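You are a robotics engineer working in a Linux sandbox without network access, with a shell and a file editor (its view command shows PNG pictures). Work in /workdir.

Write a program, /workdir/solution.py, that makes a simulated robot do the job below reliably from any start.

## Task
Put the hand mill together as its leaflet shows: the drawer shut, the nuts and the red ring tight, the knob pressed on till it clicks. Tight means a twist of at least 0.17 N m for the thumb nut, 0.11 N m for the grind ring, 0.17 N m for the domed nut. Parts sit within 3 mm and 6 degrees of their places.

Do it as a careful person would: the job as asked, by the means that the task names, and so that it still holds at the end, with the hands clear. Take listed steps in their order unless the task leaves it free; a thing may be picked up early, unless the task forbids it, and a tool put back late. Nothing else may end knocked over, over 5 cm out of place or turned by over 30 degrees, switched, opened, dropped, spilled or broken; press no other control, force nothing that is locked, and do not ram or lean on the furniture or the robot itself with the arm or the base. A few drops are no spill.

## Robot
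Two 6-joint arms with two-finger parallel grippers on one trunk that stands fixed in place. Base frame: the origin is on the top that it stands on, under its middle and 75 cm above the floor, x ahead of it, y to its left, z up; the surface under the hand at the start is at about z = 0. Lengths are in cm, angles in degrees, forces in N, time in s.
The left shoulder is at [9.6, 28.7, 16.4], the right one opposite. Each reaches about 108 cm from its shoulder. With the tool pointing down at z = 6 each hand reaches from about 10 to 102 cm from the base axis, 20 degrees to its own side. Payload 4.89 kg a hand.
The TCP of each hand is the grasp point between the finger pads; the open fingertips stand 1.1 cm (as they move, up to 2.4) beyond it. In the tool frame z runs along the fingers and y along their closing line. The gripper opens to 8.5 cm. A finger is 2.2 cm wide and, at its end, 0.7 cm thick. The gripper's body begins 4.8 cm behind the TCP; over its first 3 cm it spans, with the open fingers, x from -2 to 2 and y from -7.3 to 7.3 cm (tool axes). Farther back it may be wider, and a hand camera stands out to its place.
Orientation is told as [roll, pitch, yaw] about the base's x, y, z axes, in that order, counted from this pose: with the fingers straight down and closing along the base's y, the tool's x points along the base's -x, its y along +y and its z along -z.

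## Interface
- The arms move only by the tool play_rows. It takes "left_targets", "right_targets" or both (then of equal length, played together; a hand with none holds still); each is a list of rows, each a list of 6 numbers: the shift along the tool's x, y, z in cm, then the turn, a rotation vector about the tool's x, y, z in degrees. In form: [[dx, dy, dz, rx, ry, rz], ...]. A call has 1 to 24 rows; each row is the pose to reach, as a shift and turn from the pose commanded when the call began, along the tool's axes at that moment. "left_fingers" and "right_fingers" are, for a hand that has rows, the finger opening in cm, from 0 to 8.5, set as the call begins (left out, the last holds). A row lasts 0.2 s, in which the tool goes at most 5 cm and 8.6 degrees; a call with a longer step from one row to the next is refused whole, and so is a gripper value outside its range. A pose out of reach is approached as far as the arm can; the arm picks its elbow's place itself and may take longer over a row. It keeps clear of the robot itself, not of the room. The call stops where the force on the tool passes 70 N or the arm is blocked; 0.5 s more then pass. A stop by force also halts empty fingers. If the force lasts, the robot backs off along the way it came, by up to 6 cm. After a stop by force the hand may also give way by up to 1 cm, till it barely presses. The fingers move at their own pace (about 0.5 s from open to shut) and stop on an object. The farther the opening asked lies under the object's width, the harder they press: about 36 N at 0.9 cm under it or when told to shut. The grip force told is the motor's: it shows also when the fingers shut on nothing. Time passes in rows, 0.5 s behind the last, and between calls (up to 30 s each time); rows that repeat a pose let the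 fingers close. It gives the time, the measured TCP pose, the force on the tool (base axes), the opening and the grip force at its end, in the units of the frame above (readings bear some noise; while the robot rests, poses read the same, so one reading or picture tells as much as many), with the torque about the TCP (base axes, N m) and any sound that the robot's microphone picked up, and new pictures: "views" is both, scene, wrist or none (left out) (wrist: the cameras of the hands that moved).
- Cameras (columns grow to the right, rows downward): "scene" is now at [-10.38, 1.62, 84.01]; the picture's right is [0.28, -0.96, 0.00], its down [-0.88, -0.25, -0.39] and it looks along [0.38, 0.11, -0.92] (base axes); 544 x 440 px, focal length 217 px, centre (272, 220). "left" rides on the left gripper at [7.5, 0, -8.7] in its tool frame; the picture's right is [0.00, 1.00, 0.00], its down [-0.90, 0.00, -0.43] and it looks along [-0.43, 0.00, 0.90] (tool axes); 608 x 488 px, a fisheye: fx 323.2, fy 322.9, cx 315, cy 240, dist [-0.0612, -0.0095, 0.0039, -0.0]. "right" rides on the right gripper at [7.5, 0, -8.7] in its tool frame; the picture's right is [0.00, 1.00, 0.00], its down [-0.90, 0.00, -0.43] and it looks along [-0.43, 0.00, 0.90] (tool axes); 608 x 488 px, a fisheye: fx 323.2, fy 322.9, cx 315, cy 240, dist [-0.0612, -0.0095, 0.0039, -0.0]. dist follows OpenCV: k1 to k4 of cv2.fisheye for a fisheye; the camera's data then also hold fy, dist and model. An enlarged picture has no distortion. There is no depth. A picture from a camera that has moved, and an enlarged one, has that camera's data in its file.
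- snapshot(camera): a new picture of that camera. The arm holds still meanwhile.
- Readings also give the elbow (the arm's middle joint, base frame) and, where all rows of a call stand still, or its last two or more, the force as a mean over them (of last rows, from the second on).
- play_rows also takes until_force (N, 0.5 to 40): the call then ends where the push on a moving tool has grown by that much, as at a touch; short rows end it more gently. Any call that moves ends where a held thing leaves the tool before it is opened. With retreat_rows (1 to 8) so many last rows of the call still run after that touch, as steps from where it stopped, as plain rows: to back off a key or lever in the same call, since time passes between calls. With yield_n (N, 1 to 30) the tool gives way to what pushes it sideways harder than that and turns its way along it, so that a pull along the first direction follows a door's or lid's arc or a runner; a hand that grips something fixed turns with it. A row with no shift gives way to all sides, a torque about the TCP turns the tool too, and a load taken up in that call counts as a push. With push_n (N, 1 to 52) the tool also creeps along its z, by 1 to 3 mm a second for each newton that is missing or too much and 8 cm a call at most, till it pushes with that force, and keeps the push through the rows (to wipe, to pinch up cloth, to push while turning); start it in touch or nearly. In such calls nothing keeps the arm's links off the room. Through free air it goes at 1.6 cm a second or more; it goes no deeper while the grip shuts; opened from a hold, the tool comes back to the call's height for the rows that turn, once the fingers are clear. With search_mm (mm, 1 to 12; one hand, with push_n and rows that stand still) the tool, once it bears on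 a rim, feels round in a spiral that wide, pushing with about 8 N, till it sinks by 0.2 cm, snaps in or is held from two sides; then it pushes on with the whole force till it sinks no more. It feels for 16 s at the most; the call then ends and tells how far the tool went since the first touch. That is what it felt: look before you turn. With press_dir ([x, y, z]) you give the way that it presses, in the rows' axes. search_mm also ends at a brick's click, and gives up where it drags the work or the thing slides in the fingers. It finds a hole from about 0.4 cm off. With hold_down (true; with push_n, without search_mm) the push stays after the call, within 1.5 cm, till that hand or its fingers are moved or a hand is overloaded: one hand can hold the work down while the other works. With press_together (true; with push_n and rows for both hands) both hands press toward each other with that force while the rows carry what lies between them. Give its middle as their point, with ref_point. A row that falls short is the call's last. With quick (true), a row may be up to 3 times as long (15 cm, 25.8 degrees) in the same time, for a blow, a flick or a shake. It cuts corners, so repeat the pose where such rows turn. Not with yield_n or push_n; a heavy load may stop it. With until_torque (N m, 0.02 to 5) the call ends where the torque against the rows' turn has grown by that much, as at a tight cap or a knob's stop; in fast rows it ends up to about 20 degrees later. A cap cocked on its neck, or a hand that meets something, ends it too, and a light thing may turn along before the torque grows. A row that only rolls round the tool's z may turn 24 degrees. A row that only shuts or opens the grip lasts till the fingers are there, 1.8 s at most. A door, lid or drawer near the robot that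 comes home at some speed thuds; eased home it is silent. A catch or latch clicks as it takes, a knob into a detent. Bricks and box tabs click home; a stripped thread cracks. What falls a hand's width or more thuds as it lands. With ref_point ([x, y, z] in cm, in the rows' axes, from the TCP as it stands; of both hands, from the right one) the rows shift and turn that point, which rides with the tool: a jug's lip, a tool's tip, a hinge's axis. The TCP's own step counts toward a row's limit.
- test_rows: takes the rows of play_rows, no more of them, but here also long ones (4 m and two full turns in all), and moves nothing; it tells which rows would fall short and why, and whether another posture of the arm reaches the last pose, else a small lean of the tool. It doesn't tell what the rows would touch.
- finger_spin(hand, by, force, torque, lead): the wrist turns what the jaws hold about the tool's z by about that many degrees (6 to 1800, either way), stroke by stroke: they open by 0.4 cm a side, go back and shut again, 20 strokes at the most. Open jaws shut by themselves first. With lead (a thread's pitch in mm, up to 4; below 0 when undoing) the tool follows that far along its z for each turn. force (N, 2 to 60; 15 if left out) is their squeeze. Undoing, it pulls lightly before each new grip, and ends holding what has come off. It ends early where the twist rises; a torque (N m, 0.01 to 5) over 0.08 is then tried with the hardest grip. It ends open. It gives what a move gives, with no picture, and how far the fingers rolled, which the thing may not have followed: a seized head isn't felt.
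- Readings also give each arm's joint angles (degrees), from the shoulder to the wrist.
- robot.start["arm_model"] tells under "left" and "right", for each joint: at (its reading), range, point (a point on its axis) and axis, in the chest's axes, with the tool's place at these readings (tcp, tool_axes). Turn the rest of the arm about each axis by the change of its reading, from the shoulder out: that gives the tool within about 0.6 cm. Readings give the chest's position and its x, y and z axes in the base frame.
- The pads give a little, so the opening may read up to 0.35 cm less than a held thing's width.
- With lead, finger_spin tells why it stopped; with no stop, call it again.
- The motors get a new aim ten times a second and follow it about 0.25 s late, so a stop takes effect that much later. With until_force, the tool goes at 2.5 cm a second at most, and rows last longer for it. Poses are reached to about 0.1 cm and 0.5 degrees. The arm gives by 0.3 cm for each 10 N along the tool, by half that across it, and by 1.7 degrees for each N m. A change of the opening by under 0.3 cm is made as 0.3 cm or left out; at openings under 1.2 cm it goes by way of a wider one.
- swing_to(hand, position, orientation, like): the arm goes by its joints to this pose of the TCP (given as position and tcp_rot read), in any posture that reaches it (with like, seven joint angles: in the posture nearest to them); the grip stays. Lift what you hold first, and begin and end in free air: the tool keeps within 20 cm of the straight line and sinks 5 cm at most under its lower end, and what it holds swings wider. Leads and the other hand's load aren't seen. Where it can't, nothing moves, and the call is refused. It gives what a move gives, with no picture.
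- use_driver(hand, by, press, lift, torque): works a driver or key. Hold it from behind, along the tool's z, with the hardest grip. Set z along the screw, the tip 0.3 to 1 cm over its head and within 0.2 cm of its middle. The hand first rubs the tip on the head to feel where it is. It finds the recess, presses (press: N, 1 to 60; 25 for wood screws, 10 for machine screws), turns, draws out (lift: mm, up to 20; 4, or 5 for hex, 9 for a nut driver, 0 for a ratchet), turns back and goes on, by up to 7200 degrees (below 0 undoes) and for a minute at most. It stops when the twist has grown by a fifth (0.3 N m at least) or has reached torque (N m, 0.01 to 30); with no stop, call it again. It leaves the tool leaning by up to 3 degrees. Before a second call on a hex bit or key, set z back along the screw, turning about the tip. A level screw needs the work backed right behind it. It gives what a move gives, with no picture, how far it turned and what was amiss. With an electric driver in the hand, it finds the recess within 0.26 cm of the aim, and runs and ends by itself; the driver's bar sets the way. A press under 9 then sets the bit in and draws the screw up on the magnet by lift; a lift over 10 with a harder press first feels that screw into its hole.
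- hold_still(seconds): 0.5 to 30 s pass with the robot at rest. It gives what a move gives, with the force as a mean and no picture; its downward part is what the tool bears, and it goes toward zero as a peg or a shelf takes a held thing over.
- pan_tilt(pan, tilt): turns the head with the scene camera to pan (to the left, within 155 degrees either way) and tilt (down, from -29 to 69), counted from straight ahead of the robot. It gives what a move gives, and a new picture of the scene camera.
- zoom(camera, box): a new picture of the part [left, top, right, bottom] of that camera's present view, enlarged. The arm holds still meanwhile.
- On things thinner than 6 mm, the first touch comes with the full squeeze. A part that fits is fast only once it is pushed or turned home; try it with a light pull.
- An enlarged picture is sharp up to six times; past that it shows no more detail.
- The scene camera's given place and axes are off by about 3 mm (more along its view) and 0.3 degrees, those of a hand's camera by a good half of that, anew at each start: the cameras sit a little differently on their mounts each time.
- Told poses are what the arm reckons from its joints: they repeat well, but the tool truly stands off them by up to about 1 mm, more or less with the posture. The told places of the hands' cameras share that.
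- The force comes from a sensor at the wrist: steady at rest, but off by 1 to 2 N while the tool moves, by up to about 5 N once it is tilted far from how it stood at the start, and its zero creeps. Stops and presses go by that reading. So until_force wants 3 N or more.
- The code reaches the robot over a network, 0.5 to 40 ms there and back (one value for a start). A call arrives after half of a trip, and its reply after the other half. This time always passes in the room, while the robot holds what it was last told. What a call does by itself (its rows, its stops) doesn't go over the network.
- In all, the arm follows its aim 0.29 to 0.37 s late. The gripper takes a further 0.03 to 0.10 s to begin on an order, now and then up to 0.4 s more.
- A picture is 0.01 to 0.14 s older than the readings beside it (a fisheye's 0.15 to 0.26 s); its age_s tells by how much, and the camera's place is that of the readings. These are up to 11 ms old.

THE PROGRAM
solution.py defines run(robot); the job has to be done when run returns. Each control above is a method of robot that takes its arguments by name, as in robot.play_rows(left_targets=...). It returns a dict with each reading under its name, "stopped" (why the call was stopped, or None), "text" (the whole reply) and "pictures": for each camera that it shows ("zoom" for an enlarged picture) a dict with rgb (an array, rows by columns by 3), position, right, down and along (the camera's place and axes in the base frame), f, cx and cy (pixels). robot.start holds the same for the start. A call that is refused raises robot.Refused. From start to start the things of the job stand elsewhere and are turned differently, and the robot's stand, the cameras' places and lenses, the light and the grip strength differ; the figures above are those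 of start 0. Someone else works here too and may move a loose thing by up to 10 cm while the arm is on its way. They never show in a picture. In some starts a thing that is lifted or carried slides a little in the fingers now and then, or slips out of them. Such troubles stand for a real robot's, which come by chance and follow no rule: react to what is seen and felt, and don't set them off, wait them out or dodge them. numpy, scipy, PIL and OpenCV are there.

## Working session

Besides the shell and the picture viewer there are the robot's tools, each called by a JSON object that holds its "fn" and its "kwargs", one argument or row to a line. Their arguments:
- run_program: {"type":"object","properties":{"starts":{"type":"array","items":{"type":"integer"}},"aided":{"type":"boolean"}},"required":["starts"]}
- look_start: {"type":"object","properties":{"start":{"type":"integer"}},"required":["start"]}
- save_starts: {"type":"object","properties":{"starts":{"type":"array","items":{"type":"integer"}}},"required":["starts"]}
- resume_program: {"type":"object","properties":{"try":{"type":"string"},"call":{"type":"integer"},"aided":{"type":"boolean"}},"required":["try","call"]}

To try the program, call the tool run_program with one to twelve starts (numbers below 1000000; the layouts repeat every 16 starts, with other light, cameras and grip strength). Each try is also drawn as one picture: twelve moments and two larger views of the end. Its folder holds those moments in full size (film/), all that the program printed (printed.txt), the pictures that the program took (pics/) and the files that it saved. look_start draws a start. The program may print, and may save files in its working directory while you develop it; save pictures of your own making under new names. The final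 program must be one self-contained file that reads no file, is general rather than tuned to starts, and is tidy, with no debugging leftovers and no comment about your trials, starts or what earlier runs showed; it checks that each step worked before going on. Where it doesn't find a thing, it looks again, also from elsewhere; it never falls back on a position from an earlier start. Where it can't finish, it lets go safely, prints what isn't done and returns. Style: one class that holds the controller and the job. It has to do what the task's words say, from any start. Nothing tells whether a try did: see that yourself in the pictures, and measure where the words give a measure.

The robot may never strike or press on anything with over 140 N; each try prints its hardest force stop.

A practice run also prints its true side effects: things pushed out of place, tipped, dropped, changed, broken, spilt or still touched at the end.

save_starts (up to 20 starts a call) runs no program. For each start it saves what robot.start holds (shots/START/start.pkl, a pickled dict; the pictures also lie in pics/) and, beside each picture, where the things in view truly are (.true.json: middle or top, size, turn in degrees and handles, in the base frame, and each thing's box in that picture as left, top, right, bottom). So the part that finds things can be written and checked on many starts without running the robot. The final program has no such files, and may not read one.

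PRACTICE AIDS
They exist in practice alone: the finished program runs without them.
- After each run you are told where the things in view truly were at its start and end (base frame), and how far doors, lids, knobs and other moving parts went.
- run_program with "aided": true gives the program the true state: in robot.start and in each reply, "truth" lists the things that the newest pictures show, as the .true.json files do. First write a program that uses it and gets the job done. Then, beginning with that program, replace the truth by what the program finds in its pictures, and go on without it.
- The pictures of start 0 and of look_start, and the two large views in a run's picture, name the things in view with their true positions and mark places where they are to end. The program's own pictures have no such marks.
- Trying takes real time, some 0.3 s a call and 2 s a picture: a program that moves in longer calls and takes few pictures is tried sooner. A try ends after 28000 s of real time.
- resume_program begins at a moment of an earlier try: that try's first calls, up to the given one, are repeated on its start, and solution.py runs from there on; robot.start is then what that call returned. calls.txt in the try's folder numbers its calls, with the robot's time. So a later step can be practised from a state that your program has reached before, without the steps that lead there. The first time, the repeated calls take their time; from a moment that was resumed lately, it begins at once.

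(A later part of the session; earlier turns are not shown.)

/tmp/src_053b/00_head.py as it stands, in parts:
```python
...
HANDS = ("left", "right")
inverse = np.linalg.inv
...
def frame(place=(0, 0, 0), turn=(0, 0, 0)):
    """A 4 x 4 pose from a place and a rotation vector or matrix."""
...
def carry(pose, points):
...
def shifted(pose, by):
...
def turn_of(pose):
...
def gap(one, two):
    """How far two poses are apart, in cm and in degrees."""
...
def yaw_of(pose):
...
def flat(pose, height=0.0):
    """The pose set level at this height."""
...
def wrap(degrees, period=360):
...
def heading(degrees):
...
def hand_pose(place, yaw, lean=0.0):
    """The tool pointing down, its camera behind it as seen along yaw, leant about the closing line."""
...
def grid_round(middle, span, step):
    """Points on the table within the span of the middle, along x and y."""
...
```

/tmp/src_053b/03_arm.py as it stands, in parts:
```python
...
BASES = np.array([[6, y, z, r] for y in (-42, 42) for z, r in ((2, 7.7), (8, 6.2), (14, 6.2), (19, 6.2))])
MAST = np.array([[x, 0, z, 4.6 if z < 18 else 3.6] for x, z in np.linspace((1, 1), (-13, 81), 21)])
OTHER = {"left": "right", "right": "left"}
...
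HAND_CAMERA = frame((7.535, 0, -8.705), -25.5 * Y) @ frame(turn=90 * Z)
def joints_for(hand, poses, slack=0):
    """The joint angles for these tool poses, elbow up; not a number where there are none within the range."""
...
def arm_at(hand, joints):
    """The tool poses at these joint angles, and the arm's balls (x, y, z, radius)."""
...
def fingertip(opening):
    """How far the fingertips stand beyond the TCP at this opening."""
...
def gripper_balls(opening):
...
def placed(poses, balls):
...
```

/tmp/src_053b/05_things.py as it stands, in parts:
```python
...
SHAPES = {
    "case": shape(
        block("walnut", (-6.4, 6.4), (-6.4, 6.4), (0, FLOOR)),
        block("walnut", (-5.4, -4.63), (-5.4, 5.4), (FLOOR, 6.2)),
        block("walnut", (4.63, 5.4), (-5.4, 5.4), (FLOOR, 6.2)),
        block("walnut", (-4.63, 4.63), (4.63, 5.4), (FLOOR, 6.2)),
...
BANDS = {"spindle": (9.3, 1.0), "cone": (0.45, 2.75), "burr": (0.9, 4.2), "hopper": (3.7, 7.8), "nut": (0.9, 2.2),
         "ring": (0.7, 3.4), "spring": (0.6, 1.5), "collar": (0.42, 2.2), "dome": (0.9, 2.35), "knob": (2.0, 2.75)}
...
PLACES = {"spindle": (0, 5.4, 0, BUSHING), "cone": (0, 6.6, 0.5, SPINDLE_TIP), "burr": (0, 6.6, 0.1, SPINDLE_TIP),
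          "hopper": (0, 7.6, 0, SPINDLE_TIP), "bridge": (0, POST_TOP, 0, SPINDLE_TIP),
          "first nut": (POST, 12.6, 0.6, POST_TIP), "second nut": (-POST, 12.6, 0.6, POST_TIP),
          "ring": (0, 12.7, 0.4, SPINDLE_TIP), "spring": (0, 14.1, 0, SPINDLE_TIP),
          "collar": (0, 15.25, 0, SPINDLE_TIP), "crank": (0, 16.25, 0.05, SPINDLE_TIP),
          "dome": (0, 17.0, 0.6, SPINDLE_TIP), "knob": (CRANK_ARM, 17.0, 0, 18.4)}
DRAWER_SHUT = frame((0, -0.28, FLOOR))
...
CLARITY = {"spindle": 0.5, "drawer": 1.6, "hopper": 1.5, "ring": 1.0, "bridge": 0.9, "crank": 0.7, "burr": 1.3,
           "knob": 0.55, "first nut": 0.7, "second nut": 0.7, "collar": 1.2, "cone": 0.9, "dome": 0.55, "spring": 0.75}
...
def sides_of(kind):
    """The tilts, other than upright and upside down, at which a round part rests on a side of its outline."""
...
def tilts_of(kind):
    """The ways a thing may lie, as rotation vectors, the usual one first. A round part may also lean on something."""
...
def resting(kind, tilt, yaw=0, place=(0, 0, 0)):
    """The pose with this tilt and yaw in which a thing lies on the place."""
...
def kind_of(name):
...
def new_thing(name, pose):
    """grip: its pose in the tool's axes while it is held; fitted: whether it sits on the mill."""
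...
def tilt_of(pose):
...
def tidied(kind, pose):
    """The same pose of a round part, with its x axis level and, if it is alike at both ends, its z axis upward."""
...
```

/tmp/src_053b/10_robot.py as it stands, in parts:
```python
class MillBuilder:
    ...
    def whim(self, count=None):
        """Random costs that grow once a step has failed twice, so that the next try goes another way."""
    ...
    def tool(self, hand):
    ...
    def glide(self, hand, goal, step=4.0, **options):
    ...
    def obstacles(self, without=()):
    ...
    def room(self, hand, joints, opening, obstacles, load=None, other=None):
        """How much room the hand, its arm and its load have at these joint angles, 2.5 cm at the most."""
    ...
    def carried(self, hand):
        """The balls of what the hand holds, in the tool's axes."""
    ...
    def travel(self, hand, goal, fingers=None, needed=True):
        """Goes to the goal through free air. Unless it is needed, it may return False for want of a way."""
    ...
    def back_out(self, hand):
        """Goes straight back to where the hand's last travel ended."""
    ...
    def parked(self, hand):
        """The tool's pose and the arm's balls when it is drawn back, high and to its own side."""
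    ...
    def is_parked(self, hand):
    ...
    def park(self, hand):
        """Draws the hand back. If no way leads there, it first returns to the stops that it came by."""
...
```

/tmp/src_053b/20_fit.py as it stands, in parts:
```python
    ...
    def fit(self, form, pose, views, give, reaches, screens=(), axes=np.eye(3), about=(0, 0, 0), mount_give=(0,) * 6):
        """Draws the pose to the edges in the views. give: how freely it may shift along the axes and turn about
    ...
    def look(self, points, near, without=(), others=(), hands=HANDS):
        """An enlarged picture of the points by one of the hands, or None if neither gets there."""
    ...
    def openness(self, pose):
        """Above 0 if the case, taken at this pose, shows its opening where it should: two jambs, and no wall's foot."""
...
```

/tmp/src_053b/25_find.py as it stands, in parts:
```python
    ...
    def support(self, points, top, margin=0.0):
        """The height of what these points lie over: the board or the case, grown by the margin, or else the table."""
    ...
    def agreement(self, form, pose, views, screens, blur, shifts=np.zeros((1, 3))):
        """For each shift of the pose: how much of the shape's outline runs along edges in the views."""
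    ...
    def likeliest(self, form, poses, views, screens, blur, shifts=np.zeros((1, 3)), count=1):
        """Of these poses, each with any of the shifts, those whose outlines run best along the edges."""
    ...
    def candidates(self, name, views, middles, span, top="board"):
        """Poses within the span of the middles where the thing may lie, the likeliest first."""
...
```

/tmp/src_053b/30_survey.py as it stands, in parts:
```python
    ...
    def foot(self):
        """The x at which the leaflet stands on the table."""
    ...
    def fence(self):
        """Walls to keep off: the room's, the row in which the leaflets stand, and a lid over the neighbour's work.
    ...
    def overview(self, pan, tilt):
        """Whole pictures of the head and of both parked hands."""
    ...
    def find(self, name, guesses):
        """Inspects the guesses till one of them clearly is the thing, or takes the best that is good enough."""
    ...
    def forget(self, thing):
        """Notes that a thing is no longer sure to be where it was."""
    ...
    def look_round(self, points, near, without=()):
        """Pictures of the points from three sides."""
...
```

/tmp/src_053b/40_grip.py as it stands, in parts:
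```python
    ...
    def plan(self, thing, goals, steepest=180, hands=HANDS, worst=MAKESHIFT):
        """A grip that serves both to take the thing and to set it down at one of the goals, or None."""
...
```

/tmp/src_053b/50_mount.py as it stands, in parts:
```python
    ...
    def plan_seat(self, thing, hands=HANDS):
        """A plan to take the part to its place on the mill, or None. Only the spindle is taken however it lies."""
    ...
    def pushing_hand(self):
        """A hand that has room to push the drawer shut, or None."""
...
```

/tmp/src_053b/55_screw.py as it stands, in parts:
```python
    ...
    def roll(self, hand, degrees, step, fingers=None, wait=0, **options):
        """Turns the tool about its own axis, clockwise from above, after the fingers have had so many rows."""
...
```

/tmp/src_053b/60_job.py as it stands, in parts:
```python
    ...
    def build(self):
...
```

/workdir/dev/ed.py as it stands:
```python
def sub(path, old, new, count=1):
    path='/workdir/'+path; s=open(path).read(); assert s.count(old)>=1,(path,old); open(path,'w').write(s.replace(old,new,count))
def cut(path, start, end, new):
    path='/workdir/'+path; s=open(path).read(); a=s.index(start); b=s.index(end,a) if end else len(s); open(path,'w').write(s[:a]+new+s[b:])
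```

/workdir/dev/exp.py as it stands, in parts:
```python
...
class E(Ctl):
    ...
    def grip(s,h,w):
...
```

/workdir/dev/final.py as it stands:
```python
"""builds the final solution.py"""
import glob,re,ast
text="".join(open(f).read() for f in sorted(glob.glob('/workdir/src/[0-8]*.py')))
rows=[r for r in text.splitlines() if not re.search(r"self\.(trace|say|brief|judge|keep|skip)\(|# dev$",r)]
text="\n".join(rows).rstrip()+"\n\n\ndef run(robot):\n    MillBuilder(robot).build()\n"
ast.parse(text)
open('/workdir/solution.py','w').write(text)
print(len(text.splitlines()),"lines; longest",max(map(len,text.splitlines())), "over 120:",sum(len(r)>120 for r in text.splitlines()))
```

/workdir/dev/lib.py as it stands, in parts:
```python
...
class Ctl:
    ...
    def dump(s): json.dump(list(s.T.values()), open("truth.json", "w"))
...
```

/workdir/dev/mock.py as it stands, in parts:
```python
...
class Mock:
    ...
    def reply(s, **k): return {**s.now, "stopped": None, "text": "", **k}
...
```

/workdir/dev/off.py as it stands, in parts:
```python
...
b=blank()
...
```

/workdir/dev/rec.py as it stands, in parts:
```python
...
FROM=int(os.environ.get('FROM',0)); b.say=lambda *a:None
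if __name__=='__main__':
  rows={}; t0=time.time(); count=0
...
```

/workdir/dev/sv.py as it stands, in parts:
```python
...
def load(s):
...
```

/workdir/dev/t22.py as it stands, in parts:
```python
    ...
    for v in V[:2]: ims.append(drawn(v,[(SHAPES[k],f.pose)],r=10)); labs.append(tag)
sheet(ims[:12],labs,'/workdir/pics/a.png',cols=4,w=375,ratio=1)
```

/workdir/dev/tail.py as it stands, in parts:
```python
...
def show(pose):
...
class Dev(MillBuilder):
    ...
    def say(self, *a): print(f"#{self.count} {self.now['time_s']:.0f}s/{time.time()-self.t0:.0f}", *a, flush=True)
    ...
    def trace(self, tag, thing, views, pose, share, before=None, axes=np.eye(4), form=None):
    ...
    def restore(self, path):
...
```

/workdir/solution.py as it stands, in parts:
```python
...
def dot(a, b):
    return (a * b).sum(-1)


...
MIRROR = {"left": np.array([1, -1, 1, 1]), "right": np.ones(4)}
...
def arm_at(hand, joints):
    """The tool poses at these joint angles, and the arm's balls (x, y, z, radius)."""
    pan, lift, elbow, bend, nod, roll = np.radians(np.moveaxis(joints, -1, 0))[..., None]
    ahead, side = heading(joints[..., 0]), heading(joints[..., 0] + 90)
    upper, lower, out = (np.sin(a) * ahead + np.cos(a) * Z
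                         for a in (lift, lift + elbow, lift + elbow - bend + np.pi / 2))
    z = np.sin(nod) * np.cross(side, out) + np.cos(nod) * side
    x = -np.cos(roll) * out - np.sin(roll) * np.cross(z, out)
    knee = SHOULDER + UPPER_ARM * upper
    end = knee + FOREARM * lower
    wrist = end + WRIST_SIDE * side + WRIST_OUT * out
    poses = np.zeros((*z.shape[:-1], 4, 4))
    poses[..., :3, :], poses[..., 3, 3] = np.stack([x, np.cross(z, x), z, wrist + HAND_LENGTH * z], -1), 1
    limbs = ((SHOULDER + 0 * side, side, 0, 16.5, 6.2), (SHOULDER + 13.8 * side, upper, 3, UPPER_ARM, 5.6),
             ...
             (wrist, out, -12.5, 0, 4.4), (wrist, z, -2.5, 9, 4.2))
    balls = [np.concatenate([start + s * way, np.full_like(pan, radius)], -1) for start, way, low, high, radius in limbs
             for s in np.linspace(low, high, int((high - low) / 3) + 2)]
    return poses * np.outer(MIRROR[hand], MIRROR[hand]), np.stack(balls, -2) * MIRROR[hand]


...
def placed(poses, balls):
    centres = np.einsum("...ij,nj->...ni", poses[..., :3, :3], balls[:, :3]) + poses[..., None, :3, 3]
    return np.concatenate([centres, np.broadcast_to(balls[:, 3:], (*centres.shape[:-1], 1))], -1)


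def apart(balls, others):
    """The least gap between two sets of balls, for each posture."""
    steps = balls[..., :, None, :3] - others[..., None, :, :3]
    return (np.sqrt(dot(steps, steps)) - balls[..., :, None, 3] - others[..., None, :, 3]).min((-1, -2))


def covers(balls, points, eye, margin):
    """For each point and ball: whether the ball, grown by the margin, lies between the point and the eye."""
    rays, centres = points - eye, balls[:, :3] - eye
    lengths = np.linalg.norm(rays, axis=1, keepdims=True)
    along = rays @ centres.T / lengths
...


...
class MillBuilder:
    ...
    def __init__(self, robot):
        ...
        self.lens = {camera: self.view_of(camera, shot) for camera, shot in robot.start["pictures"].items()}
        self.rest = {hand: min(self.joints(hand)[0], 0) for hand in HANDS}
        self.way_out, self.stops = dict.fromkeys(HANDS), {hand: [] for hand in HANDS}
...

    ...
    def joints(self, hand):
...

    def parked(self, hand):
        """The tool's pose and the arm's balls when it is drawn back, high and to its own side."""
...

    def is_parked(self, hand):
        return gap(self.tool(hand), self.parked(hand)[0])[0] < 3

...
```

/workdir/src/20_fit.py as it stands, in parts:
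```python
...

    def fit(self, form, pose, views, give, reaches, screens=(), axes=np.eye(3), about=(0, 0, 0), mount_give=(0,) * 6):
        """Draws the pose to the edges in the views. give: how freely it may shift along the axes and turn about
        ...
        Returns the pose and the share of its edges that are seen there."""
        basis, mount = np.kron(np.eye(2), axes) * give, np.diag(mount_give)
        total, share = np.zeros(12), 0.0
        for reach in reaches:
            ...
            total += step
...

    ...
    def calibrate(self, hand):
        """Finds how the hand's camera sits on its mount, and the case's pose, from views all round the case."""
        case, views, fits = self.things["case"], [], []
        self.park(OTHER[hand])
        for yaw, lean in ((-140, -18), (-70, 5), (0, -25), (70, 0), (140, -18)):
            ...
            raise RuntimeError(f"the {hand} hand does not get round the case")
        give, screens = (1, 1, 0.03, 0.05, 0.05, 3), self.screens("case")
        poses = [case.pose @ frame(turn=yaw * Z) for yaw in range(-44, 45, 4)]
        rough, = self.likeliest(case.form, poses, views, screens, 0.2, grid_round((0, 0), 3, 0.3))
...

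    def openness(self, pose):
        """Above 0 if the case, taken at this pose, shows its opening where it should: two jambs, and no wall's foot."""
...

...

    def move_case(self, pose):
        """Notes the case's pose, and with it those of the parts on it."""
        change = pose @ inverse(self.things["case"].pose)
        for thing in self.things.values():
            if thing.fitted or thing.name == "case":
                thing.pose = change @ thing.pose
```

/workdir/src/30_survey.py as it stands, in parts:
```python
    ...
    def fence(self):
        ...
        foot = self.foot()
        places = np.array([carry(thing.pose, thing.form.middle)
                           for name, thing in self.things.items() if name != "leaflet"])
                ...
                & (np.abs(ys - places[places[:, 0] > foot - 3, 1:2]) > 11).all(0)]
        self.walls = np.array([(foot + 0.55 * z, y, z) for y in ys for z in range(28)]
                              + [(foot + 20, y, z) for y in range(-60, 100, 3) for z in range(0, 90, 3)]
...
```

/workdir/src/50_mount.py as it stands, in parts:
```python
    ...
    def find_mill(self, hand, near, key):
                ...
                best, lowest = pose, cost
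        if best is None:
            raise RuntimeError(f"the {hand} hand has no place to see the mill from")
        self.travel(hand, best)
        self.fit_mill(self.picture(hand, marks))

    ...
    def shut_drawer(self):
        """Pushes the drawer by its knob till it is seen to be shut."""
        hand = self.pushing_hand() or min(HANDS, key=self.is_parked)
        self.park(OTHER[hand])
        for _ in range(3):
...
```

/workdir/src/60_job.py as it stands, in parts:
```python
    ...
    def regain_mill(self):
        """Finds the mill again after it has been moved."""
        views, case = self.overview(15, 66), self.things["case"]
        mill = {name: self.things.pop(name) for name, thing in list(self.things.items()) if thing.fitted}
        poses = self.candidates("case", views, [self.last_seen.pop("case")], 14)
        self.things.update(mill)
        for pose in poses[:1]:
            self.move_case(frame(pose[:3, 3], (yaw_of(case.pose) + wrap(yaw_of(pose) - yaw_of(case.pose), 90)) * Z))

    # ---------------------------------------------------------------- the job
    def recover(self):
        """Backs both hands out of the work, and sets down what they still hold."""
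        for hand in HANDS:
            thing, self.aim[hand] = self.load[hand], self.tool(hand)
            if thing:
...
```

```bash
cd /workdir && cat dev/mock.py | head -50; cat > dev/s129.py <<'EOF'
exec(open('/workdir/dev/off.py').read())
from mock import Mock
m=Mock(globals(),1); b=Dev(m); b.restore('053_start129/state_9.pkl')
print('foot',b.foot(),show(b.things['leaflet'].pose))
th=b.things['bridge']; plan=b.plan_seat(th); hand=plan.hand; print(hand,show(plan.take),joints_for(hand,[plan.take]))
th.grip=inverse(plan.grip.pose); b.load[hand]=th
ob=b.obstacles(); other=b.parked(OTHER[hand])[1]
for up in np.arange(0,14,1.3):
    p=shifted(plan.take,up*Z); j=joints_for(hand,[p],slack=4)
    g=placed(p,gripper_balls(2.4)); l=placed(p,b.carried(hand)); a=arm_at(hand,j[0])[1]
    def near(B):
        d,i=ob.query(B[:,:3]); k=(d-B[:,3]).argmin(); return f"{(d-B[:,3])[k]:.2f} {ob.data[i[k]].round(1)}"
    print(round(up,1),j[0].round(),b.room(hand,j,2.4,ob,b.carried(hand),other).round(2),b.room(hand,j,2.4,ob,None,other).round(2),near(g),near(l),near(a) if np.isfinite(j).all() else '')
EOF
python dev/s129.py 2>&1 | tail -20
```

```text
"""kinematic stand-in for the robot, for planning tests"""
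import pickle, numpy as np
from scipy.spatial.transform import Rotation
class Mock:
    class Refused(Exception): pass
    def __init__(s, ns, start=0):
        s.ns = ns; s.start = pickle.load(open(f"/workdir/shots/{start % 16}/start.pkl", "rb")); s.now = dict(s.start); s.now.pop("pictures")
        s.pose = {h: ns["frame"](s.now[h + "_position"], Rotation.from_euler("xyz", s.now[h + "_tcp_rot"], degrees=True).as_matrix() * [-1, 1, -1]) for h in ("left", "right")}
        s.width = {h: 0 for h in s.pose}; s.log = []
    def put(s, h, P):
        s.pose[h] = P; j = s.ns["joints_for"](h, [P])[0]
        s.now[h + "_position"] = P[:3, 3].round(2); s.now[h + "_tcp_rot"] = Rotation.from_matrix(P[:3, :3] * [-1, 1, -1]).as_euler("xyz", degrees=True).round(2)
        if np.isfinite(j).all(): s.now[h + "_joint angles"] = np.insert(j, 2, 0)
        else: print("   MOCK: out of joint range", h, P[:3, 3])
    def reply(s, **k): return {**s.now, "stopped": None, "text": "", **k}
    def play_rows(s, **a):
        for h in s.pose:
            rows = a.get(h + "_targets")
            if rows:
                assert 1 <= len(rows) <= 24
                P0 = prev = s.pose[h]
                for r in rows:
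                    P = P0 @ s.ns["frame"](r[:3], r[3:]); d, t = s.ns["gap"](prev, P)
                    assert d <= 5 and (t <= 8.6 or t <= 24 and d < 1e-4), (d, t)
                    prev = P; s.log.append((h, P, s.now[h + "_opening"]))
                s.put(h, P); s.now["time_s"] += .5 + .2 * len(rows)
                if a.get(h + "_fingers") is not None: s.now[h + "_opening"] = max(a[h + "_fingers"], s.width[h])
        return s.reply()
    def hold_still(s, seconds): s.now["time_s"] += seconds + .5; return s.reply()
    def shot(s, camera):
        p = dict(s.start["pictures"][camera])
        if camera != "scene":
            P = s.pose[camera] @ s.ns["HAND_CAMERA"]; p.update(right=P[:3, 0], down=P[:3, 1], along=P[:3, 2], position=P[:3, 3])
        return p
    def snapshot(s, camera): return s.reply(pictures={camera: s.shot(camera)})
    def zoom(s, camera, box): return s.reply(pictures={"zoom": s.shot(camera)})
    def pan_tilt(s, pan, tilt): return s.snapshot("scene")
foot 54.182143424638355 [62.06 18.31 13.21 y-0.4 t60.1]
left [50.75 47.78 2.63 y160.4 t180.0] [[-24.61  12.48 129.94 142.42  90.03 -44.24]]
0.0 [-25.  12. 130. 142.  90. -44.] [-0.47] [0.16] 1.91 [54.2 49.   0. ] -0.02 [54.2 46.   0. ] 7.40 [60.8 48.  12. ]
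1.3 [-25.  11. 129. 140.  90. -44.] [-0.13] [1.46] 2.50 [54.2 49.   0. ] -0.13 [55.3 46.   2. ] 8.03 [61.3 48.  13. ]
2.6 [-25.   9. 129. 138.  90. -44.] [-0.] [2.5] 3.12 [54.7 49.   1. ] -0.00 [55.8 47.   3. ] 8.65 [61.9 48.  14. ]
3.9 [-25.   7. 128. 135.  90. -44.] [-0.22] [2.5] 3.74 [55.3 49.   2. ] -0.22 [56.4 47.   4. ] 9.28 [62.4 48.  15. ]
5.2 [-25.   6. 127. 133.  90. -44.] [-0.23] [2.5] 4.36 [55.8 49.   3. ] -0.23 [56.9 46.   5. ] 9.90 [63. 48. 16.]
6.5 [-25.   4. 126. 130.  90. -44.] [0.38] [2.5] 4.99 [56.4 49.   4. ] 0.38 [57.5 46.   6. ] 10.53 [63.5 48.  17. ]
7.8 [-25.   3. 125. 128.  90. -44.] [1.01] [2.5] 5.61 [56.9 49.   5. ] 1.01 [58. 46.  7.] 11.16 [64.1 48.  18. ]
9.1 [-25.   2. 124. 126.  90. -44.] [1.63] [2.5] 6.23 [57.5 49.   6. ] 1.63 [58.6 46.   8. ] 11.78 [64.6 48.  19. ]
10.4 [-25.   1. 123. 124.  90. -44.] [2.26] [2.5] 6.86 [58. 49.  7.] 2.26 [59.1 46.   9. ] 12.41 [65.2 48.  20. ]
11.7 [-25.  -1. 122. 121.  90. -44.] [2.5] [2.5] 7.48 [58.6 49.   8. ] 2.88 [59.7 46.  10. ] 13.04 [65.7 48.  21. ]
13.0 [-25.  -2. 121. 119.  90. -44.] [2.5] [2.5] 8.11 [59.1 49.   9. ] 3.51 [60.2 46.  11. ] 13.66 [66.3 48.  22. ]
```

```bash
cd /workdir && cat > /tmp/fix.py <<'EOF'
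import sys; sys.path.insert(0,'/workdir/dev')
from ed import *
H,A,T,R,F,N,S,G,M,W,J=('src/'+n+'.py' for n in '00_head 03_arm 05_things 10_robot 20_fit 25_find 30_survey 40_grip 50_mount 55_screw 60_job'.split())
cut(S,'''        places = np.array([carry(thing.pose, thing.form.middle)''','''        self.walls = np.array(''','''        places = np.vstack([carry(thing.pose, thing.form.corners)
                            for name, thing in self.things.items() if name != "leaflet"])
        self.right_edge = min(self.right_edge, self.things["board"].pose[1, 3] - 17, places[:, 1].min() - 5)
        ys = np.arange(-70.0, 110)
        ys = ys[(np.abs(ys - self.things["leaflet"].pose[1, 3]) > 21)
                & (np.abs(ys - places[places[:, 0] > foot - 2, 1:2]) > 10).all(0)]
''')
sub(M,'''        if best is None:
            raise RuntimeError(f"the {hand} hand has no place to see the mill from")
        self.travel(hand, best)
''','''        if best is None or not self.travel(hand, best, needed=False):
            if load or not self.look(marks, 28, hands=[hand]):
                raise RuntimeError(f"the {hand} hand gets to no place to see the mill from")
''')
sub(M,'''        hand = self.pushing_hand() or min(HANDS, key=self.is_parked)
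''','''        hand = self.pushing_hand() or min(HANDS, key=lambda hand: self.is_parked(hand) + 3 * self.whim())
''')
cut(F,'''        give, screens = (1, 1, 0.03, 0.05, 0.05, 3), self.screens("case")
''','''    def openness(''','''        views = self.fit_case(views, 0.25)
        self.mount[hand] = inverse(views[0].told) @ views[0].pose

    def fit_case(self, views, mount_give):
        """Corrects the case's pose, however it is turned, from several close views. Returns the views, their
        camera moved on its mount as far as the give allows."""
        case, give, screens = self.things["case"], (1, 1, 0.03, 0.05, 0.05, 3), self.screens("case", *self.fitted())
        poses, fits = [case.pose @ frame(turn=yaw * Z) for yaw in range(-44, 45, 4)], []
        rough, = self.likeliest(case.form, poses, views, screens, 0.2, grid_round((0, 0), 3, 0.3))
        for quarter in (0, 90 * np.sign(turn_of(case.pose @ inverse(rough))[2] + 0.1)):
            copies, pose = [Record(**vars(view)) for view in views], rough @ frame(turn=quarter * Z)
            for reaches in ((1.2, 0.9, 0.7, 0.6, 0.5), (0.5, 0.4, 0.3, 0.2, 0.15, 0.1, 0.08, 0.06)):
                pose, share = self.fit(case.form, flat(pose), copies, give, reaches, screens, mount_give=mount_give)
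            fits.append((self.agreement(case.form, pose, copies, screens, 0)[0], share, pose, copies))
        self.say("quarters", np.array([one[:2] for one in fits]).T.flatten())
        _, share, pose, views = max(fits, key=lambda one: one[0])
        self.trace("calibrated", case, views, pose, share)
        if share < 0.42:
            raise RuntimeError("the case is not where it seemed to be")
        self.move_case(pose)
        return views

''')
sub(F,'about=(0, 0, 0), mount_give=(0,) * 6):','about=(0, 0, 0), mount_give=0.0):')
sub(F,'''        basis, mount = np.kron(np.eye(2), axes) * give, np.diag(mount_give)
''','''        basis, mount = np.kron(np.eye(2), axes) * give, np.eye(6) * mount_give
''')
sub(F,'''        case, views, fits = self.things["case"], [], []
''','''        case, views = self.things["case"], []
''')
sub(F,'''    def move_case(self, pose):''','''    def fitted(self):
        return [name for name, thing in self.things.items() if thing.fitted]

    def move_case(self, pose):''')
cut(F,'''        for thing in self.things.values():
            if thing.fitted or''',None,'''        for name in ("case", *self.fitted()):
            self.things[name].pose = change @ self.things[name].pose

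''')
cut(J,'''        views, case = self.overview(15, 66), self.things["case"]
''','''    # ---------------------------------------------------------------- the job''','''        views, case = self.overview(15, 66), self.things["case"]
        mill = {name: self.things.pop(name) for name in self.fitted()}
        poses = self.candidates("case", views, [self.last_seen["case"]], 14)
        self.things.update(mill)
        for pose in poses[:1]:
            self.move_case(frame(pose[:3, 3], (yaw_of(case.pose) + wrap(yaw_of(pose) - yaw_of(case.pose), 90)) * Z))
        if not (views := self.look_round(carry(case.pose, case.form.corners), 31, ["case"])):
            raise RuntimeError("the mill cannot be seen")
        self.fit_case(views, 0)
        del self.last_seen["case"]

''')
EOF
python /tmp/fix.py && grep -n "mount_give" dev/*.py | cut -c1-80 | head -5; grep -n "STEP\|trying" runs/053_start133/log.txt | head -5;  grep -n "STEP 19" runs/053_start131/log.txt; cat dev/e11.py; python -c "
import json
for t in json.load(open('dev/truth/1.json')): print({k:t[k] for k in t if k in('name','centre','yaw','tilt','size')})" | tail -8
```

```text
dev/cal.py:14:        for reaches,m in plan: pose,share=b.fit(form,flat(pose),C,
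dev/t1.py:13:        q,s=m.fit(form,frame([32,9.6,0],-90*Z),views,[.5,.5,.03,.1,
dev/vis0.py:61:    def fit(self, form, pose, views, give, reaches, screens=(), a
dev/vis0.py:63:        mount_give: the same for the camera on its mount. Returns
dev/vis0.py:64:        basis, mount = np.kron(np.eye(2), axes) * give, np.diag(m
1:#0 0s/0 STEP 0 find the workplace
14:#35 80s/53 STEP 1 find the parts
45:#133 386s/472 STEP 2 make room
51:trying again: the right hand did not arrive: stopped in row 5 (right hand): the held thing left the tool; the commanded pose is now the measured one
56:trying again: the case is not where it was
291:#690 1540s/1723 STEP 19 see that the drawer is shut
CASES = [("045_start98", 6, 206), ("045_start99", 3, 137), ("045_start101", 3, 154), ("045_start102", 8, 258), ("045_start105", 5, 170), ("045_start106", 5, 152)]
def run(robot):
    def when(c): return float(open(f"/workdir/runs/{c[0]}/calls.txt").read().splitlines()[c[2] - 1].split()[1])
    if "time_s" not in robot.start: robot.start.update(robot.hold_still(seconds=0.5)); robot.start["pictures"] = {}
    c = min(CASES, key=lambda c: abs(when(c) - robot.start["time_s"])); print(c)
    b = revive(robot, f"{c[0]}/state_{c[1]}.pkl", Stress); b.first = c[1]; b.last = c[1] + 1
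    logged(b)
{'name': 'thumb nut', 'centre': [27.7, -7.8, 2.1], 'size': [2.2, 2.2, 1.4], 'yaw': 16.0, 'tilt': 0}
{'name': 'grind ring', 'centre': [22.1, -12.6, 0.7], 'size': [3.4, 3.4, 1.4], 'yaw': -175.0, 'tilt': 0}
{'name': 'domed nut', 'centre': [49.6, 6.5, 0.9], 'size': [2.4, 2.4, 1.7], 'yaw': 43.0, 'tilt': 0}
{'name': 'crank knob', 'centre': [41.9, -24.1, 1.5], 'size': [2.8, 2.8, 3.0], 'yaw': -176.0, 'tilt': 0}
{'name': 'hand mill leaflet', 'centre': [64.2, 18.0, 13.3], 'size': [42.0, 19.3, 26.5], 'yaw': -90.0, 'tilt': 0}
{'name': 'dispenser tap leaflet', 'centre': [64.2, -45.0, 13.3], 'size': [42.0, 19.3, 26.5], 'yaw': -90.0, 'tilt': 0}
{'name': 'mill parts board', 'centre': [32.8, -7.1, 1.1], 'size': [21.5, 17.0, 2.1], 'yaw': -89.0, 'tilt': 0}
{'name': 'pizza box lid flap', 'centre': [38.5, 63.5, 0.2]}
```

```bash
cd /workdir && python - <<'EOF'
import sys; sys.path.insert(0,'/workdir/dev')
from ed import *
sub('src/30_survey.py','places[places[:, 0] > foot - 2, 1:2]) > 10','places[places[:, 0] > foot - 0.5 - self.failures, 1:2]) > 10')
EOF
cat > dev/paper.py <<'EOF'
"""the whole job on the kinematic mock, with perception replaced by the truth and many random disturbances"""
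exec(open('/workdir/dev/off.py').read())
from mock import Mock
class Paper(Dev):
    world=None; rate=0.3; doom=None
    def trace(s,*a,**k): pass
    def keep(s,*a,**k): pass
    def judge(s,*a): pass
    def brief(s,*a): pass
    def skip(s,n,what):
        if n<2: return True
        s.say("STEP",n,what); s.step=n; s.save(f"{s.tag}_{n}")
    def save(s,tag):
        pickle.dump(({k:v for k,v in s.__dict__.items() if k not in('robot','lens')},{k:v for k,v in vars(s.robot).items() if k in('now','pose','width')}),open(f'/tmp/paper/{tag}.pkl','wb'))
    def picture(s,camera,points=None):
        P=s.tool(camera)@HAND_CAMERA if camera in HANDS else s.lens[camera].pose
        return Record(camera=camera,pose=P,told=P,tool=P@inverse(HAND_CAMERA))
    def fit(s,form,pose,*a,**k): return pose,0.9
    def likeliest(s,form,poses,*a,**k): return [poses[len(poses)//2]]
    def check_hold(s,hand): pass
    def fit_case(s,views,g): return views
    def overview(s,*a):
        for h in HANDS: s.park(h)
    def candidates(s,name,*a,**k): return [s.world[name]] if name in s.world else [s.things.get('case').pose]
    def tumbled(s,*a): return []
    def search_seat(s,*a): pass
    def search_table(s):
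        for n in CLARITY:
            if n not in s.things: s.find(n,[s.world[n]])
    def recognise(s,name,views,guess): return Record(pose=tidied(kind_of(name),s.world[name]),credit=1,lead=1)
    def agreement(s,form,pose,*a): return [-gap(pose,s.things['case'].pose@DRAWER_SHUT@frame(-s.out*Y))[0]]
    def drawer_gap(s,hand):
        o=Dev.drawer_gap(s,hand); s.out=0; return o
    def let_go(s,hand,play=.7):
        t=s.load[hand]; s.robot.width[hand]=0; Dev.let_go(s,hand,play)
        if t.name!='case' and t.name not in s.fallen: s.world[t.name]=s.rested(t.kind,t.pose)
        s.fallen.discard(t.name)
    def rested(s,kind,P):
        if P[2,3]>5.3 and tilt_of(P)<5: return P
        tilt=min((t for t in tilts_of(kind) if kind not in BANDS or kind=='spindle' or abs(t[0]) in(0,180,*sides_of(kind))),key=lambda t:np.linalg.norm(frame(turn=t)[2,:3]-P[2,:3]) if kind not in BANDS else abs(t[0]-tilt_of(P))+25*(t[0]%180>0)*(abs(t[0]-tilt_of(P))>5))
        c=carry(P,SHAPES[kind].middle); yaw=yaw_of(tidied(kind,P)) if kind!='spindle' else np.degrees(np.arctan2(P[1,2],P[0,2]))+90
        return resting(kind,tilt,yaw,(*c[:2],float(s.support(c,'board'))))
    def spot(s,name,near,radius,tilts):
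        kind=kind_of(name); B=s.things['board']
        cloud=np.vstack([carry(s.world.get(n,t.pose) if not t.fitted else t.pose,t.form.cloud[::3]) for n,t in s.things.items() if n not in(name,'board') and t.grip is None]+[MAST[0,:3]+6*heading(np.arange(0,360,15))]+[BASES[k,:3]+9*heading(np.arange(0,360,15)) for k in(0,4)])
        tree=cKDTree(cloud[cloud[:,2]<8,:2])
        for _ in range(200):
            c=near+s.dice.uniform(.2,1)*radius*heading(s.dice.uniform(0,360)); h=float(s.support(c,'board'))
            P=resting(kind,tilts[s.dice.integers(len(tilts))],s.dice.uniform(0,360),(*c[:2],h)); C=carry(P,SHAPES[kind].cloud[::3])
            if tree.query(C[:,:2])[0].min()>s.gapmin and (s.support(C,'board',0 if h else .5)==h).all() and C[:,0].min()>5 and C[:,1].min()>B.pose[1,3]-21 and C[:,0].max()<58: return P
    def lower(s,hand,goal):
        s.glide(hand,goal@inverse(s.load[hand].grip),1.0); return 0.0
    def take(s,thing,plan):
        n=thing.name
        if n!='case' and n not in s.moved and not(n=='spindle' and tilt_of(thing.pose)<5) and s.dice.random()<s.rate:
            s.moved.add(n); P=s.spot(n,thing.pose[:3,3],10,[(0,0,0)] if n!='spindle' else tilts_of(n))
            if P is not None:
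                s.park(OTHER[plan.hand]); s.travel(plan.hand,shifted(plan.take,6.5*Z),plan.opening)
                s.say("MOVED",n,show(P)); s.world[n]=P; s.forget(thing); raise RuntimeError("(moved)")
        s.robot.width[plan.hand]=0; s.planned=plan.grip.width
        Dev.take(s,thing,plan)
        if n!='case' and n not in s.dropped and s.dice.random()<s.rate*.6: s.dropped.add(n); s.doom=s.dice.integers(2,20)
    planned=None
    def set_fingers(s,hand,opening):
        if opening==0 and s.planned: s.robot.width[hand],s.planned=s.planned,None
        Dev.set_fingers(s,hand,opening)
    def play(s,hand,poses,fingers=None,**o):
        if s.doom and s.load[hand] and len(poses)>5:
            k,s.doom=min(s.doom,len(poses)-3),None; t=s.load[hand]
            Dev.play(s,hand,poses[:k],fingers)
            tilts=[x for x in tilts_of(t.kind) if t.kind not in BANDS or t.kind=='spindle' or x[0] in(0,180,*sides_of(t.kind))]
            P=s.spot(t.name,s.tool(hand)[:3,3],9,tilts)
            if P is None: return Dev.play(s,hand,poses[k:],fingers,**o)
            s.say("DROP",t.name,show(P)); s.world[t.name]=P; s.fallen.add(t.name); s.robot.width[hand]=0
            return "(dropped)"
        return Dev.play(s,hand,poses,fingers,**o)
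    def screw(s,hand,thing,start,span):
        w=BANDS[thing.kind][1]; first=hand_pose(thing.pose[:3,3]+(.5+fingertip(w))*Z,start)
        s.travel(hand,shifted(first,2.5*Z),w+.8); s.glide(hand,first,.8); s.roll(hand,span,23); s.roll(hand,-span,23)
        thing.pose[2,3]=PLACES[thing.name][1]; s.back_out(hand)
    def square_spindle(s):
        s.robot.width={h:.7 for h in HANDS}
        try: Dev.square_spindle(s)
        finally: s.robot.width={h:0 for h in HANDS}
    def sits(s,name,least):
        ok=s.look(carry(s.things[name].pose,s.things[name].form.corners),22+s.things[name].form.size,[name]); return bool(ok)
    def nudge(s,hand,by,*a,**k):
        if s.load[hand] and s.load[hand].name=='knob': s.heard='click'
        return Dev.nudge(s,hand,by,*a,**k)
def job(seed):
    m=Mock(globals(),seed); b=Paper(m); b.tag=seed; b.dice=np.random.default_rng(seed); b.seed(seed); b.out=4.9; b.gapmin=b.dice.choice([.3,1,2])
    T=json.load(open(f"/workdir/dev/truth/{seed%16}.json"))
    b.world={n:b.rested(t.kind,t.pose) if n!='spindle' else t.pose for n,t in b.things.items() if n in CLARITY}; b.moved,b.dropped,b.fallen=set(),set(),set()
    for n in CLARITY:
        if n not in b.world: b.world[n]=b.spot(n,np.array([35,0,0]),20,[(0,0,0)])
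        b.things[n]=new_thing(n,b.world[n])
    c=b.things['case']; c.pose=frame(b.dice.normal(0,.4,3)*[1,1,0])@c.pose@frame(turn=b.dice.normal(0,4)*Z)
    b.fence(); t=time.process_time()
    out,sys.stdout=sys.stdout,open(f'/tmp/paper/{seed}.txt','w')
    try:
        for h in HANDS: b.park(h)
        b.build()
    except Exception: traceback.print_exc(file=sys.stdout)
    sys.stdout.close(); sys.stdout=out
    L=[l.strip()[14:70] if l.startswith('try') else l.strip()[:90] for l in open(f'/tmp/paper/{seed}.txt') if (l.startswith(('trying','Stopped','   MOCK')) or 'Error' in l) and '(moved)' not in l and '(dropped)' not in l]
    print(seed,seed%16,f'{time.process_time()-t:.0f}s',len(b.moved),len(b.dropped),'step',b.step,[f'{len(list(g))}x {k}' for k,g in itertools.groupby(L)][:8],flush=True)
def revive_paper(seed,step):
    m=Mock(globals(),seed); b=Paper(m); d,r=pickle.load(open(f'/tmp/paper/{seed}_{step}.pkl','rb')); b.__dict__.update(d); vars(m).update(r); b.now=m.reply(); b.save=lambda tag:None
    for t in b.things.values(): t.form=SHAPES[t.kind]
    return b
if __name__=='__main__' and len(sys.argv)>1:
    os.makedirs('/tmp/paper',exist_ok=True)
    for seed in range(*map(int,sys.argv[1:])): job(seed)
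EOF
export OMP_NUM_THREADS=1 OPENBLAS_NUM_THREADS=1; (timeout 500 python dev/paper.py 0 2 > /tmp/p0.txt 2>&1 & timeout 500 python dev/paper.py 2 4 > /tmp/p1.txt 2>&1; wait); cat /tmp/p0.txt /tmp/p1.txt | cut -c1-400 | tail -20
```

```text
0 0 133s 4 2 step 19 []
1 1 149s 6 3 step 19 []
2 2 176s 2 2 step 19 []
3 3 129s 5 1 step 19 []
```

```bash
cd /workdir && export OMP_NUM_THREADS=1 OPENBLAS_NUM_THREADS=1; (timeout 560 python dev/paper.py 4 7 > /tmp/p0.txt 2>&1 & timeout 560 python -m cProfile -o /tmp/prof.out dev/paper.py 7 8 > /tmp/p1.txt 2>&1; wait); cat /tmp/p0.txt /tmp/p1.txt | cut -c1-400 | tail; python -c "
import pstats; p=pstats.Stats('/tmp/prof.out'); p.sort_stats('cumtime').print_stats(32)" | sed -n '7,42p' | awk '{print $1,$2,$4,$6}' | cut -c1-110
```

```text
4 4 121s 5 2 step 19 []
5 5 166s 5 1 step 19 []
6 6 121s 5 3 step 19 []
7 7 185s 2 2 step 12 ['6x there is no way to take the ring', '1x Stopped because there is no way to take the ring. Not done: screw the ring tight; put the ']
   
ncalls tottime cumtime filename:lineno(function)
381/1 0.058 187.871 {built-in
1 0.000 187.871 dev/paper.py:1(<module>)
1 0.000 187.268 dev/paper.py:90(job)
1 0.000 186.924 <string>:2206(build)
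14 0.000 186.862 <string>:2192(attempt)
17270 49.819 128.905 <string>:666(room)
46 0.450 112.071 <string>:1441(plan)
10 0.000 111.994 <string>:1955(fasten)
10 0.000 109.620 <string>:1936(start_thread)
4832 0.467 105.383 <string>:1422(station)
16 0.001 102.580 <string>:1715(bring)
18 0.000 94.785 <string>:1614(ready)
29 0.003 89.656 <string>:1633(plan_seat)
48774 27.341 60.534 <string>:350(apart)
50 0.012 48.228 <string>:968(look)
35 0.000 38.920 <string>:1410(located)
9 0.000 38.920 <string>:1392(search_round)
50 0.295 37.640 <string>:941(vantage)
55675 14.583 37.605 <string>:291(arm_at)
6 0.000 37.439 <string>:1770(put_on)
1462002 34.205 34.205 {method
201425 2.687 33.276 <string>:26(dot)
312849 0.175 30.779 {method
97 0.047 29.143 <string>:751(travel)
97 0.930 28.057 <string>:711(route)
9 0.000 27.004 <string>:1377(look_round)
1 0.001 26.297 <string>:2140(make_room)
34840 0.302 24.409 <string>:776(parked)
1 0.000 24.176 <string>:2127(rehearse)
1 0.000 24.175 <string>:2114(hitches)
5269 0.029 22.464 <string>:716(room_on)
   
   
```

```bash
cd /workdir && cat > /tmp/fix.py <<'EOF'
import sys,re,glob; sys.path.insert(0,'/workdir/dev')
from ed import *
H,A,T,R,F,N,S,G,M,W,J=('src/'+n+'.py' for n in '00_head 03_arm 05_things 10_robot 20_fit 25_find 30_survey 40_grip 50_mount 55_screw 60_job'.split())
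cut(A,'''    steps = balls[..., :, None, :3]''','''

def covers''','''    a, b = balls[..., :3], others[..., :3]
    squares = dot(a, a)[..., :, None] + dot(b, b)[..., None, :] - 2 * a @ np.swapaxes(b, -1, -2)
    return ((np.sqrt(np.abs(squares)) - others[..., None, :, 3]).min(-1) - balls[..., 3]).min(-1)
''')
sub(A,'''def apart(''','''def drawn_back(hand, pan):
    """The tool's pose and the arm's balls when it is parked, high and to its own side."""
    pose, arm = arm_at(hand, np.array([pan, -10, 84, 74, 90, pan]))
    return Record(pose=pose, balls=np.vstack([placed(pose, gripper_balls(8.5)), arm]))


def apart(''')
cut(R,'''    def parked(self, hand):''','''    def is_parked''','')
sub(R,'self.rest = {hand: min(self.joints(hand)[0], 0) for hand in HANDS}','self.parked = {hand: drawn_back(hand, min(self.joints(hand)[0], 0)) for hand in HANDS}')
for f in glob.glob('/workdir/src/*.py')+['/workdir/dev/stuck.py']:
    s=open(f).read()
    s=re.sub(r'\.parked\(((?:OTHER\[[a-z.]+\])|hand)\)\[1\]',r'.parked[\1].balls',s); s=re.sub(r'\.parked\(((?:OTHER\[[a-z.]+\])|hand)\)\[0\]',r'.parked[\1].pose',s)
    open(f,'w').write(s)
sub(H,'''    return (a * b).sum(-1)''','''    return np.einsum("...i,...i->...", a, b)''')
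sub(A,'''    centres = np.einsum("...ij,nj->...ni", poses[..., :3, :3], balls[:, :3]) + poses[..., None, :3, 3]''','''    centres = balls[:, :3] @ np.swapaxes(poses[..., :3, :3], -1, -2) + poses[..., None, :3, 3]''')
sub(A,'''    balls = [np.concatenate([start + s * way, np.full_like(pan, radius)], -1) for start, way, low, high, radius in limbs
             for s in np.linspace(low, high, int((high - low) / 3) + 2)]
    return poses * np.outer(MIRROR[hand], MIRROR[hand]), np.stack(balls, -2) * MIRROR[hand]
''','''    balls = []
    for start, way, low, high, radius in limbs:
        centres = start[..., None, :] + np.linspace(low, high, int((high - low) / 3) + 2)[:, None] * way[..., None, :]
        balls.append(np.concatenate([centres, np.full_like(centres[..., :1], radius)], -1))
    return poses * np.outer(MIRROR[hand], MIRROR[hand]), np.concatenate(balls, -2) * MIRROR[hand]
''')
EOF
python /tmp/fix.py; grep -n "parked(" src/*.py | grep -v "is_parked(" ; python dev/final.py; awk 'length($0)>120 {print NR": "$0}' solution.py; grep -A12 -m1 "STEP 12" /tmp/paper/7.txt | cut -c1-150; cat > /tmp/t7.py <<'EOF'
exec(open('/workdir/dev/paper.py').read().replace("__name__=='__main__'","False"))
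b=revive_paper(7,12)
print('foot',b.foot(),b.right_edge)
for n,t in b.things.items():
    if not t.fitted: print(n,show(t.pose))
EOF
python /tmp/t7.py
```

```text
2205 lines; longest 120 over 120: 0
#172 375s/87 STEP 12 screw the ring tight
#172 375s/88 plan ring right lean 0 cost 0.8500000000000001 [33.50 9.20 2.63 y-60.0 t180.0] [27.02 24.29 15.73 y-44.8 t180.0]
#178 388s/89 DROP ring [20.38 32.12 0.00 y133.8 t0.0]
trying again: the right hand did not arrive: (dropped)
trying again: there is no way to take the ring
trying again: there is no way to take the ring
trying again: there is no way to take the ring
trying again: there is no way to take the ring
trying again: there is no way to take the ring
trying again: there is no way to take the ring
Stopped because there is no way to take the ring. Not done: screw the ring tight; put the spring on; put the collar on; put the crank on; screw the do
foot 54.53169872981078 -31.66
case [27.02 24.29 0.00 y120.2 t0.0]
spring [12.70 -1.70 0.00 y0.0 t0.0]
collar [48.60 -21.90 0.00 y0.0 t0.0]
crank [16.49 -5.69 0.00 y-16.0 t0.0]
ring [33.50 9.20 0.00 y0.0 t0.0]
dome [20.10 6.70 0.00 y0.0 t0.0]
knob [29.40 -25.30 0.00 y0.0 t0.0]
board [34.80 -11.50 0.00 y-90.0 t0.0]
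leaflet [62.24 13.00 13.21 y0.0 t60.0]
```

```bash
cd /workdir && export OMP_NUM_THREADS=1 OPENBLAS_NUM_THREADS=1; (python dev/paper.py 8 48 2 > /tmp/p0.txt 2>&1 & python dev/paper.py 9 48 2 > /tmp/p1.txt 2>&1; wait); cat /tmp/p0.txt /tmp/p1.txt | grep -v "step 19 \[\]" | cut -c1-330; cat /tmp/p0.txt /tmp/p1.txt | wc -l
```

```text
Still running in the background as job /tmp/bash_jobs.1000/d680b3889d43 (pid 13330).
```

```bash
cd /workdir; cat /tmp/p0.txt /tmp/p1.txt | grep -v "step 19 \[\]" | cut -c1-330; cat /tmp/p0.txt /tmp/p1.txt | wc -l; cat /tmp/p0.txt /tmp/p1.txt | awk '{s+=$3; m+=$4; d+=$5} END {print s/NR, m, d}'
```

```text
16 0 53s 3 1 step 9 ['6x there is no way to take the bridge', '1x Stopped because there is no way to take the bridge. Not done: put the bridge in; screw the']
11 11 456s 5 4 step 13 ['6x there is no way to take the spring', '1x Stopped because there is no way to take the spring. Not done: put the spring on; put the c']
13 13 83s 4 2 step 9 ['6x there is no way to take the bridge', '1x Stopped because there is no way to take the bridge. Not done: put the bridge in; screw the']
25 9 161s 5 3 step 9 ['5x there is no way to take the bridge', '1x Stopped because there is no way to take the bridge. Not done: put the bridge in; screw the']
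27 11 155s 4 2 step 10 ['5x there is no way to take the first nut', '1x Stopped because there is no way to take the first nut. Not done: screw the first nut tight']
29 13 102s 6 2 step 19 ['1x the left hand has no clear way']
31 15 66s 3 1 step 9 ['6x there is no way to take the bridge', '1x Stopped because there is no way to take the bridge. Not done: put the bridge in; screw the']
36
94.2222 175 72
```

```bash
cd /workdir; cat > dev/dead.py <<'EOF'
exec(open('/workdir/dev/paper.py').read().replace("__name__=='__main__'","False"))
import re
def dead(seed):
    L=open(f'/tmp/paper/{seed}.txt').read(); step=int(re.findall(r'STEP (\d+)',L)[-1]); name=re.findall(r'no way to (?:take|bring) the (.*?)(?: to the mill)?\. Not',L)[-1]
    b=revive_paper(seed,step); part=L[L.rindex('STEP'):]
    ev=re.findall(r'(MOVED|DROP) '+name+r' \[(\S+) (\S+) (\S+) y(\S+) t(\S+)\]',part)
    if ev:
        k,x,y,z,yaw,t=ev[-1]; kind=kind_of(name); x,y,z,yaw,t=map(float,(x,y,z,yaw,t))
        P=min((frame((x,y,z),yaw*Z)@frame(turn=tt) for tt in tilts_of(kind)),key=lambda P:abs(tilt_of(P)-t))
        b.world[name]=P; b.things[name].pose=tidied(kind,P); b.fence(); b.moved.add(name); b.dropped.add(name)
    return b,name,step,ev
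def plot(b,name):
    im=np.full((360,480,3),255,np.uint8); f=lambda p:(int(330-p[1]*4.5),int(330-p[0]*4.5))
    for p in b.walls[b.walls[:,2]<13]: cv2.circle(im,f(p),1,(200,200,200),-1)
    for p in np.vstack([BASES[[0,4]],MAST[:1]]): cv2.circle(im,f(p),int(p[3]*4.5),(90,90,90),1)
    for n,t in sorted(b.things.items(),key=lambda o:o[0]!='board'):
        C=carry(t.pose,t.form.cloud); C=C[C[:,2]<9] if n=='leaflet' else C
        for p in C: cv2.circle(im,f(p),1,(0,0,255) if n==name else (150,200,230) if n=='board' else (160,90,0),-1)
    return im
if __name__=='__main__' and sys.argv[1:2]==['plot']:
    ims=[]
    for seed in map(int,sys.argv[2:]):
        b,name,step,ev=dead(seed); print(seed,name,ev); im=plot(b,name); cv2.putText(im,f'{seed} {name}',(5,20),0,.6,(0,0,0)); ims.append(im)
    while len(ims)%3: ims.append(ims[0]*0)
    cv2.imwrite('/workdir/pics/a.png',np.vstack([np.hstack(ims[k:k+3]) for k in range(0,len(ims),3)]))
EOF
sed -i "s/if __name__=='__main__' and len(sys.argv)>1:/if __name__=='__main__' and sys.argv[1:2] and sys.argv[1].isdigit():/" dev/paper.py; python dev/dead.py plot 16 11 13 25 27 31 2>&1 | tail
```

```text
16 bridge [('DROP', '24.84', '18.95', '1.95', '20.9', '165.0')]
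11 spring [('DROP', '34.92', '-8.59', '0.71', '6.5', '90.0')]
13 bridge [('DROP', '47.74', '12.34', '1.95', '109.7', '165.0')]
25 bridge [('MOVED', '34.52', '33.43', '0.00', '-36.9', '0.0'), ('DROP', '45.48', '8.84', '1.20', '-158.4', '90.0')]
27 first nut [('DROP', '41.90', '8.58', '1.06', '-135.9', '90.0'), ('MOVED', '51.18', '9.77', '0.00', '160.0', '0.0')]
31 bridge [('DROP', '50.82', '4.33', '1.20', '-100.5', '90.0')]
```

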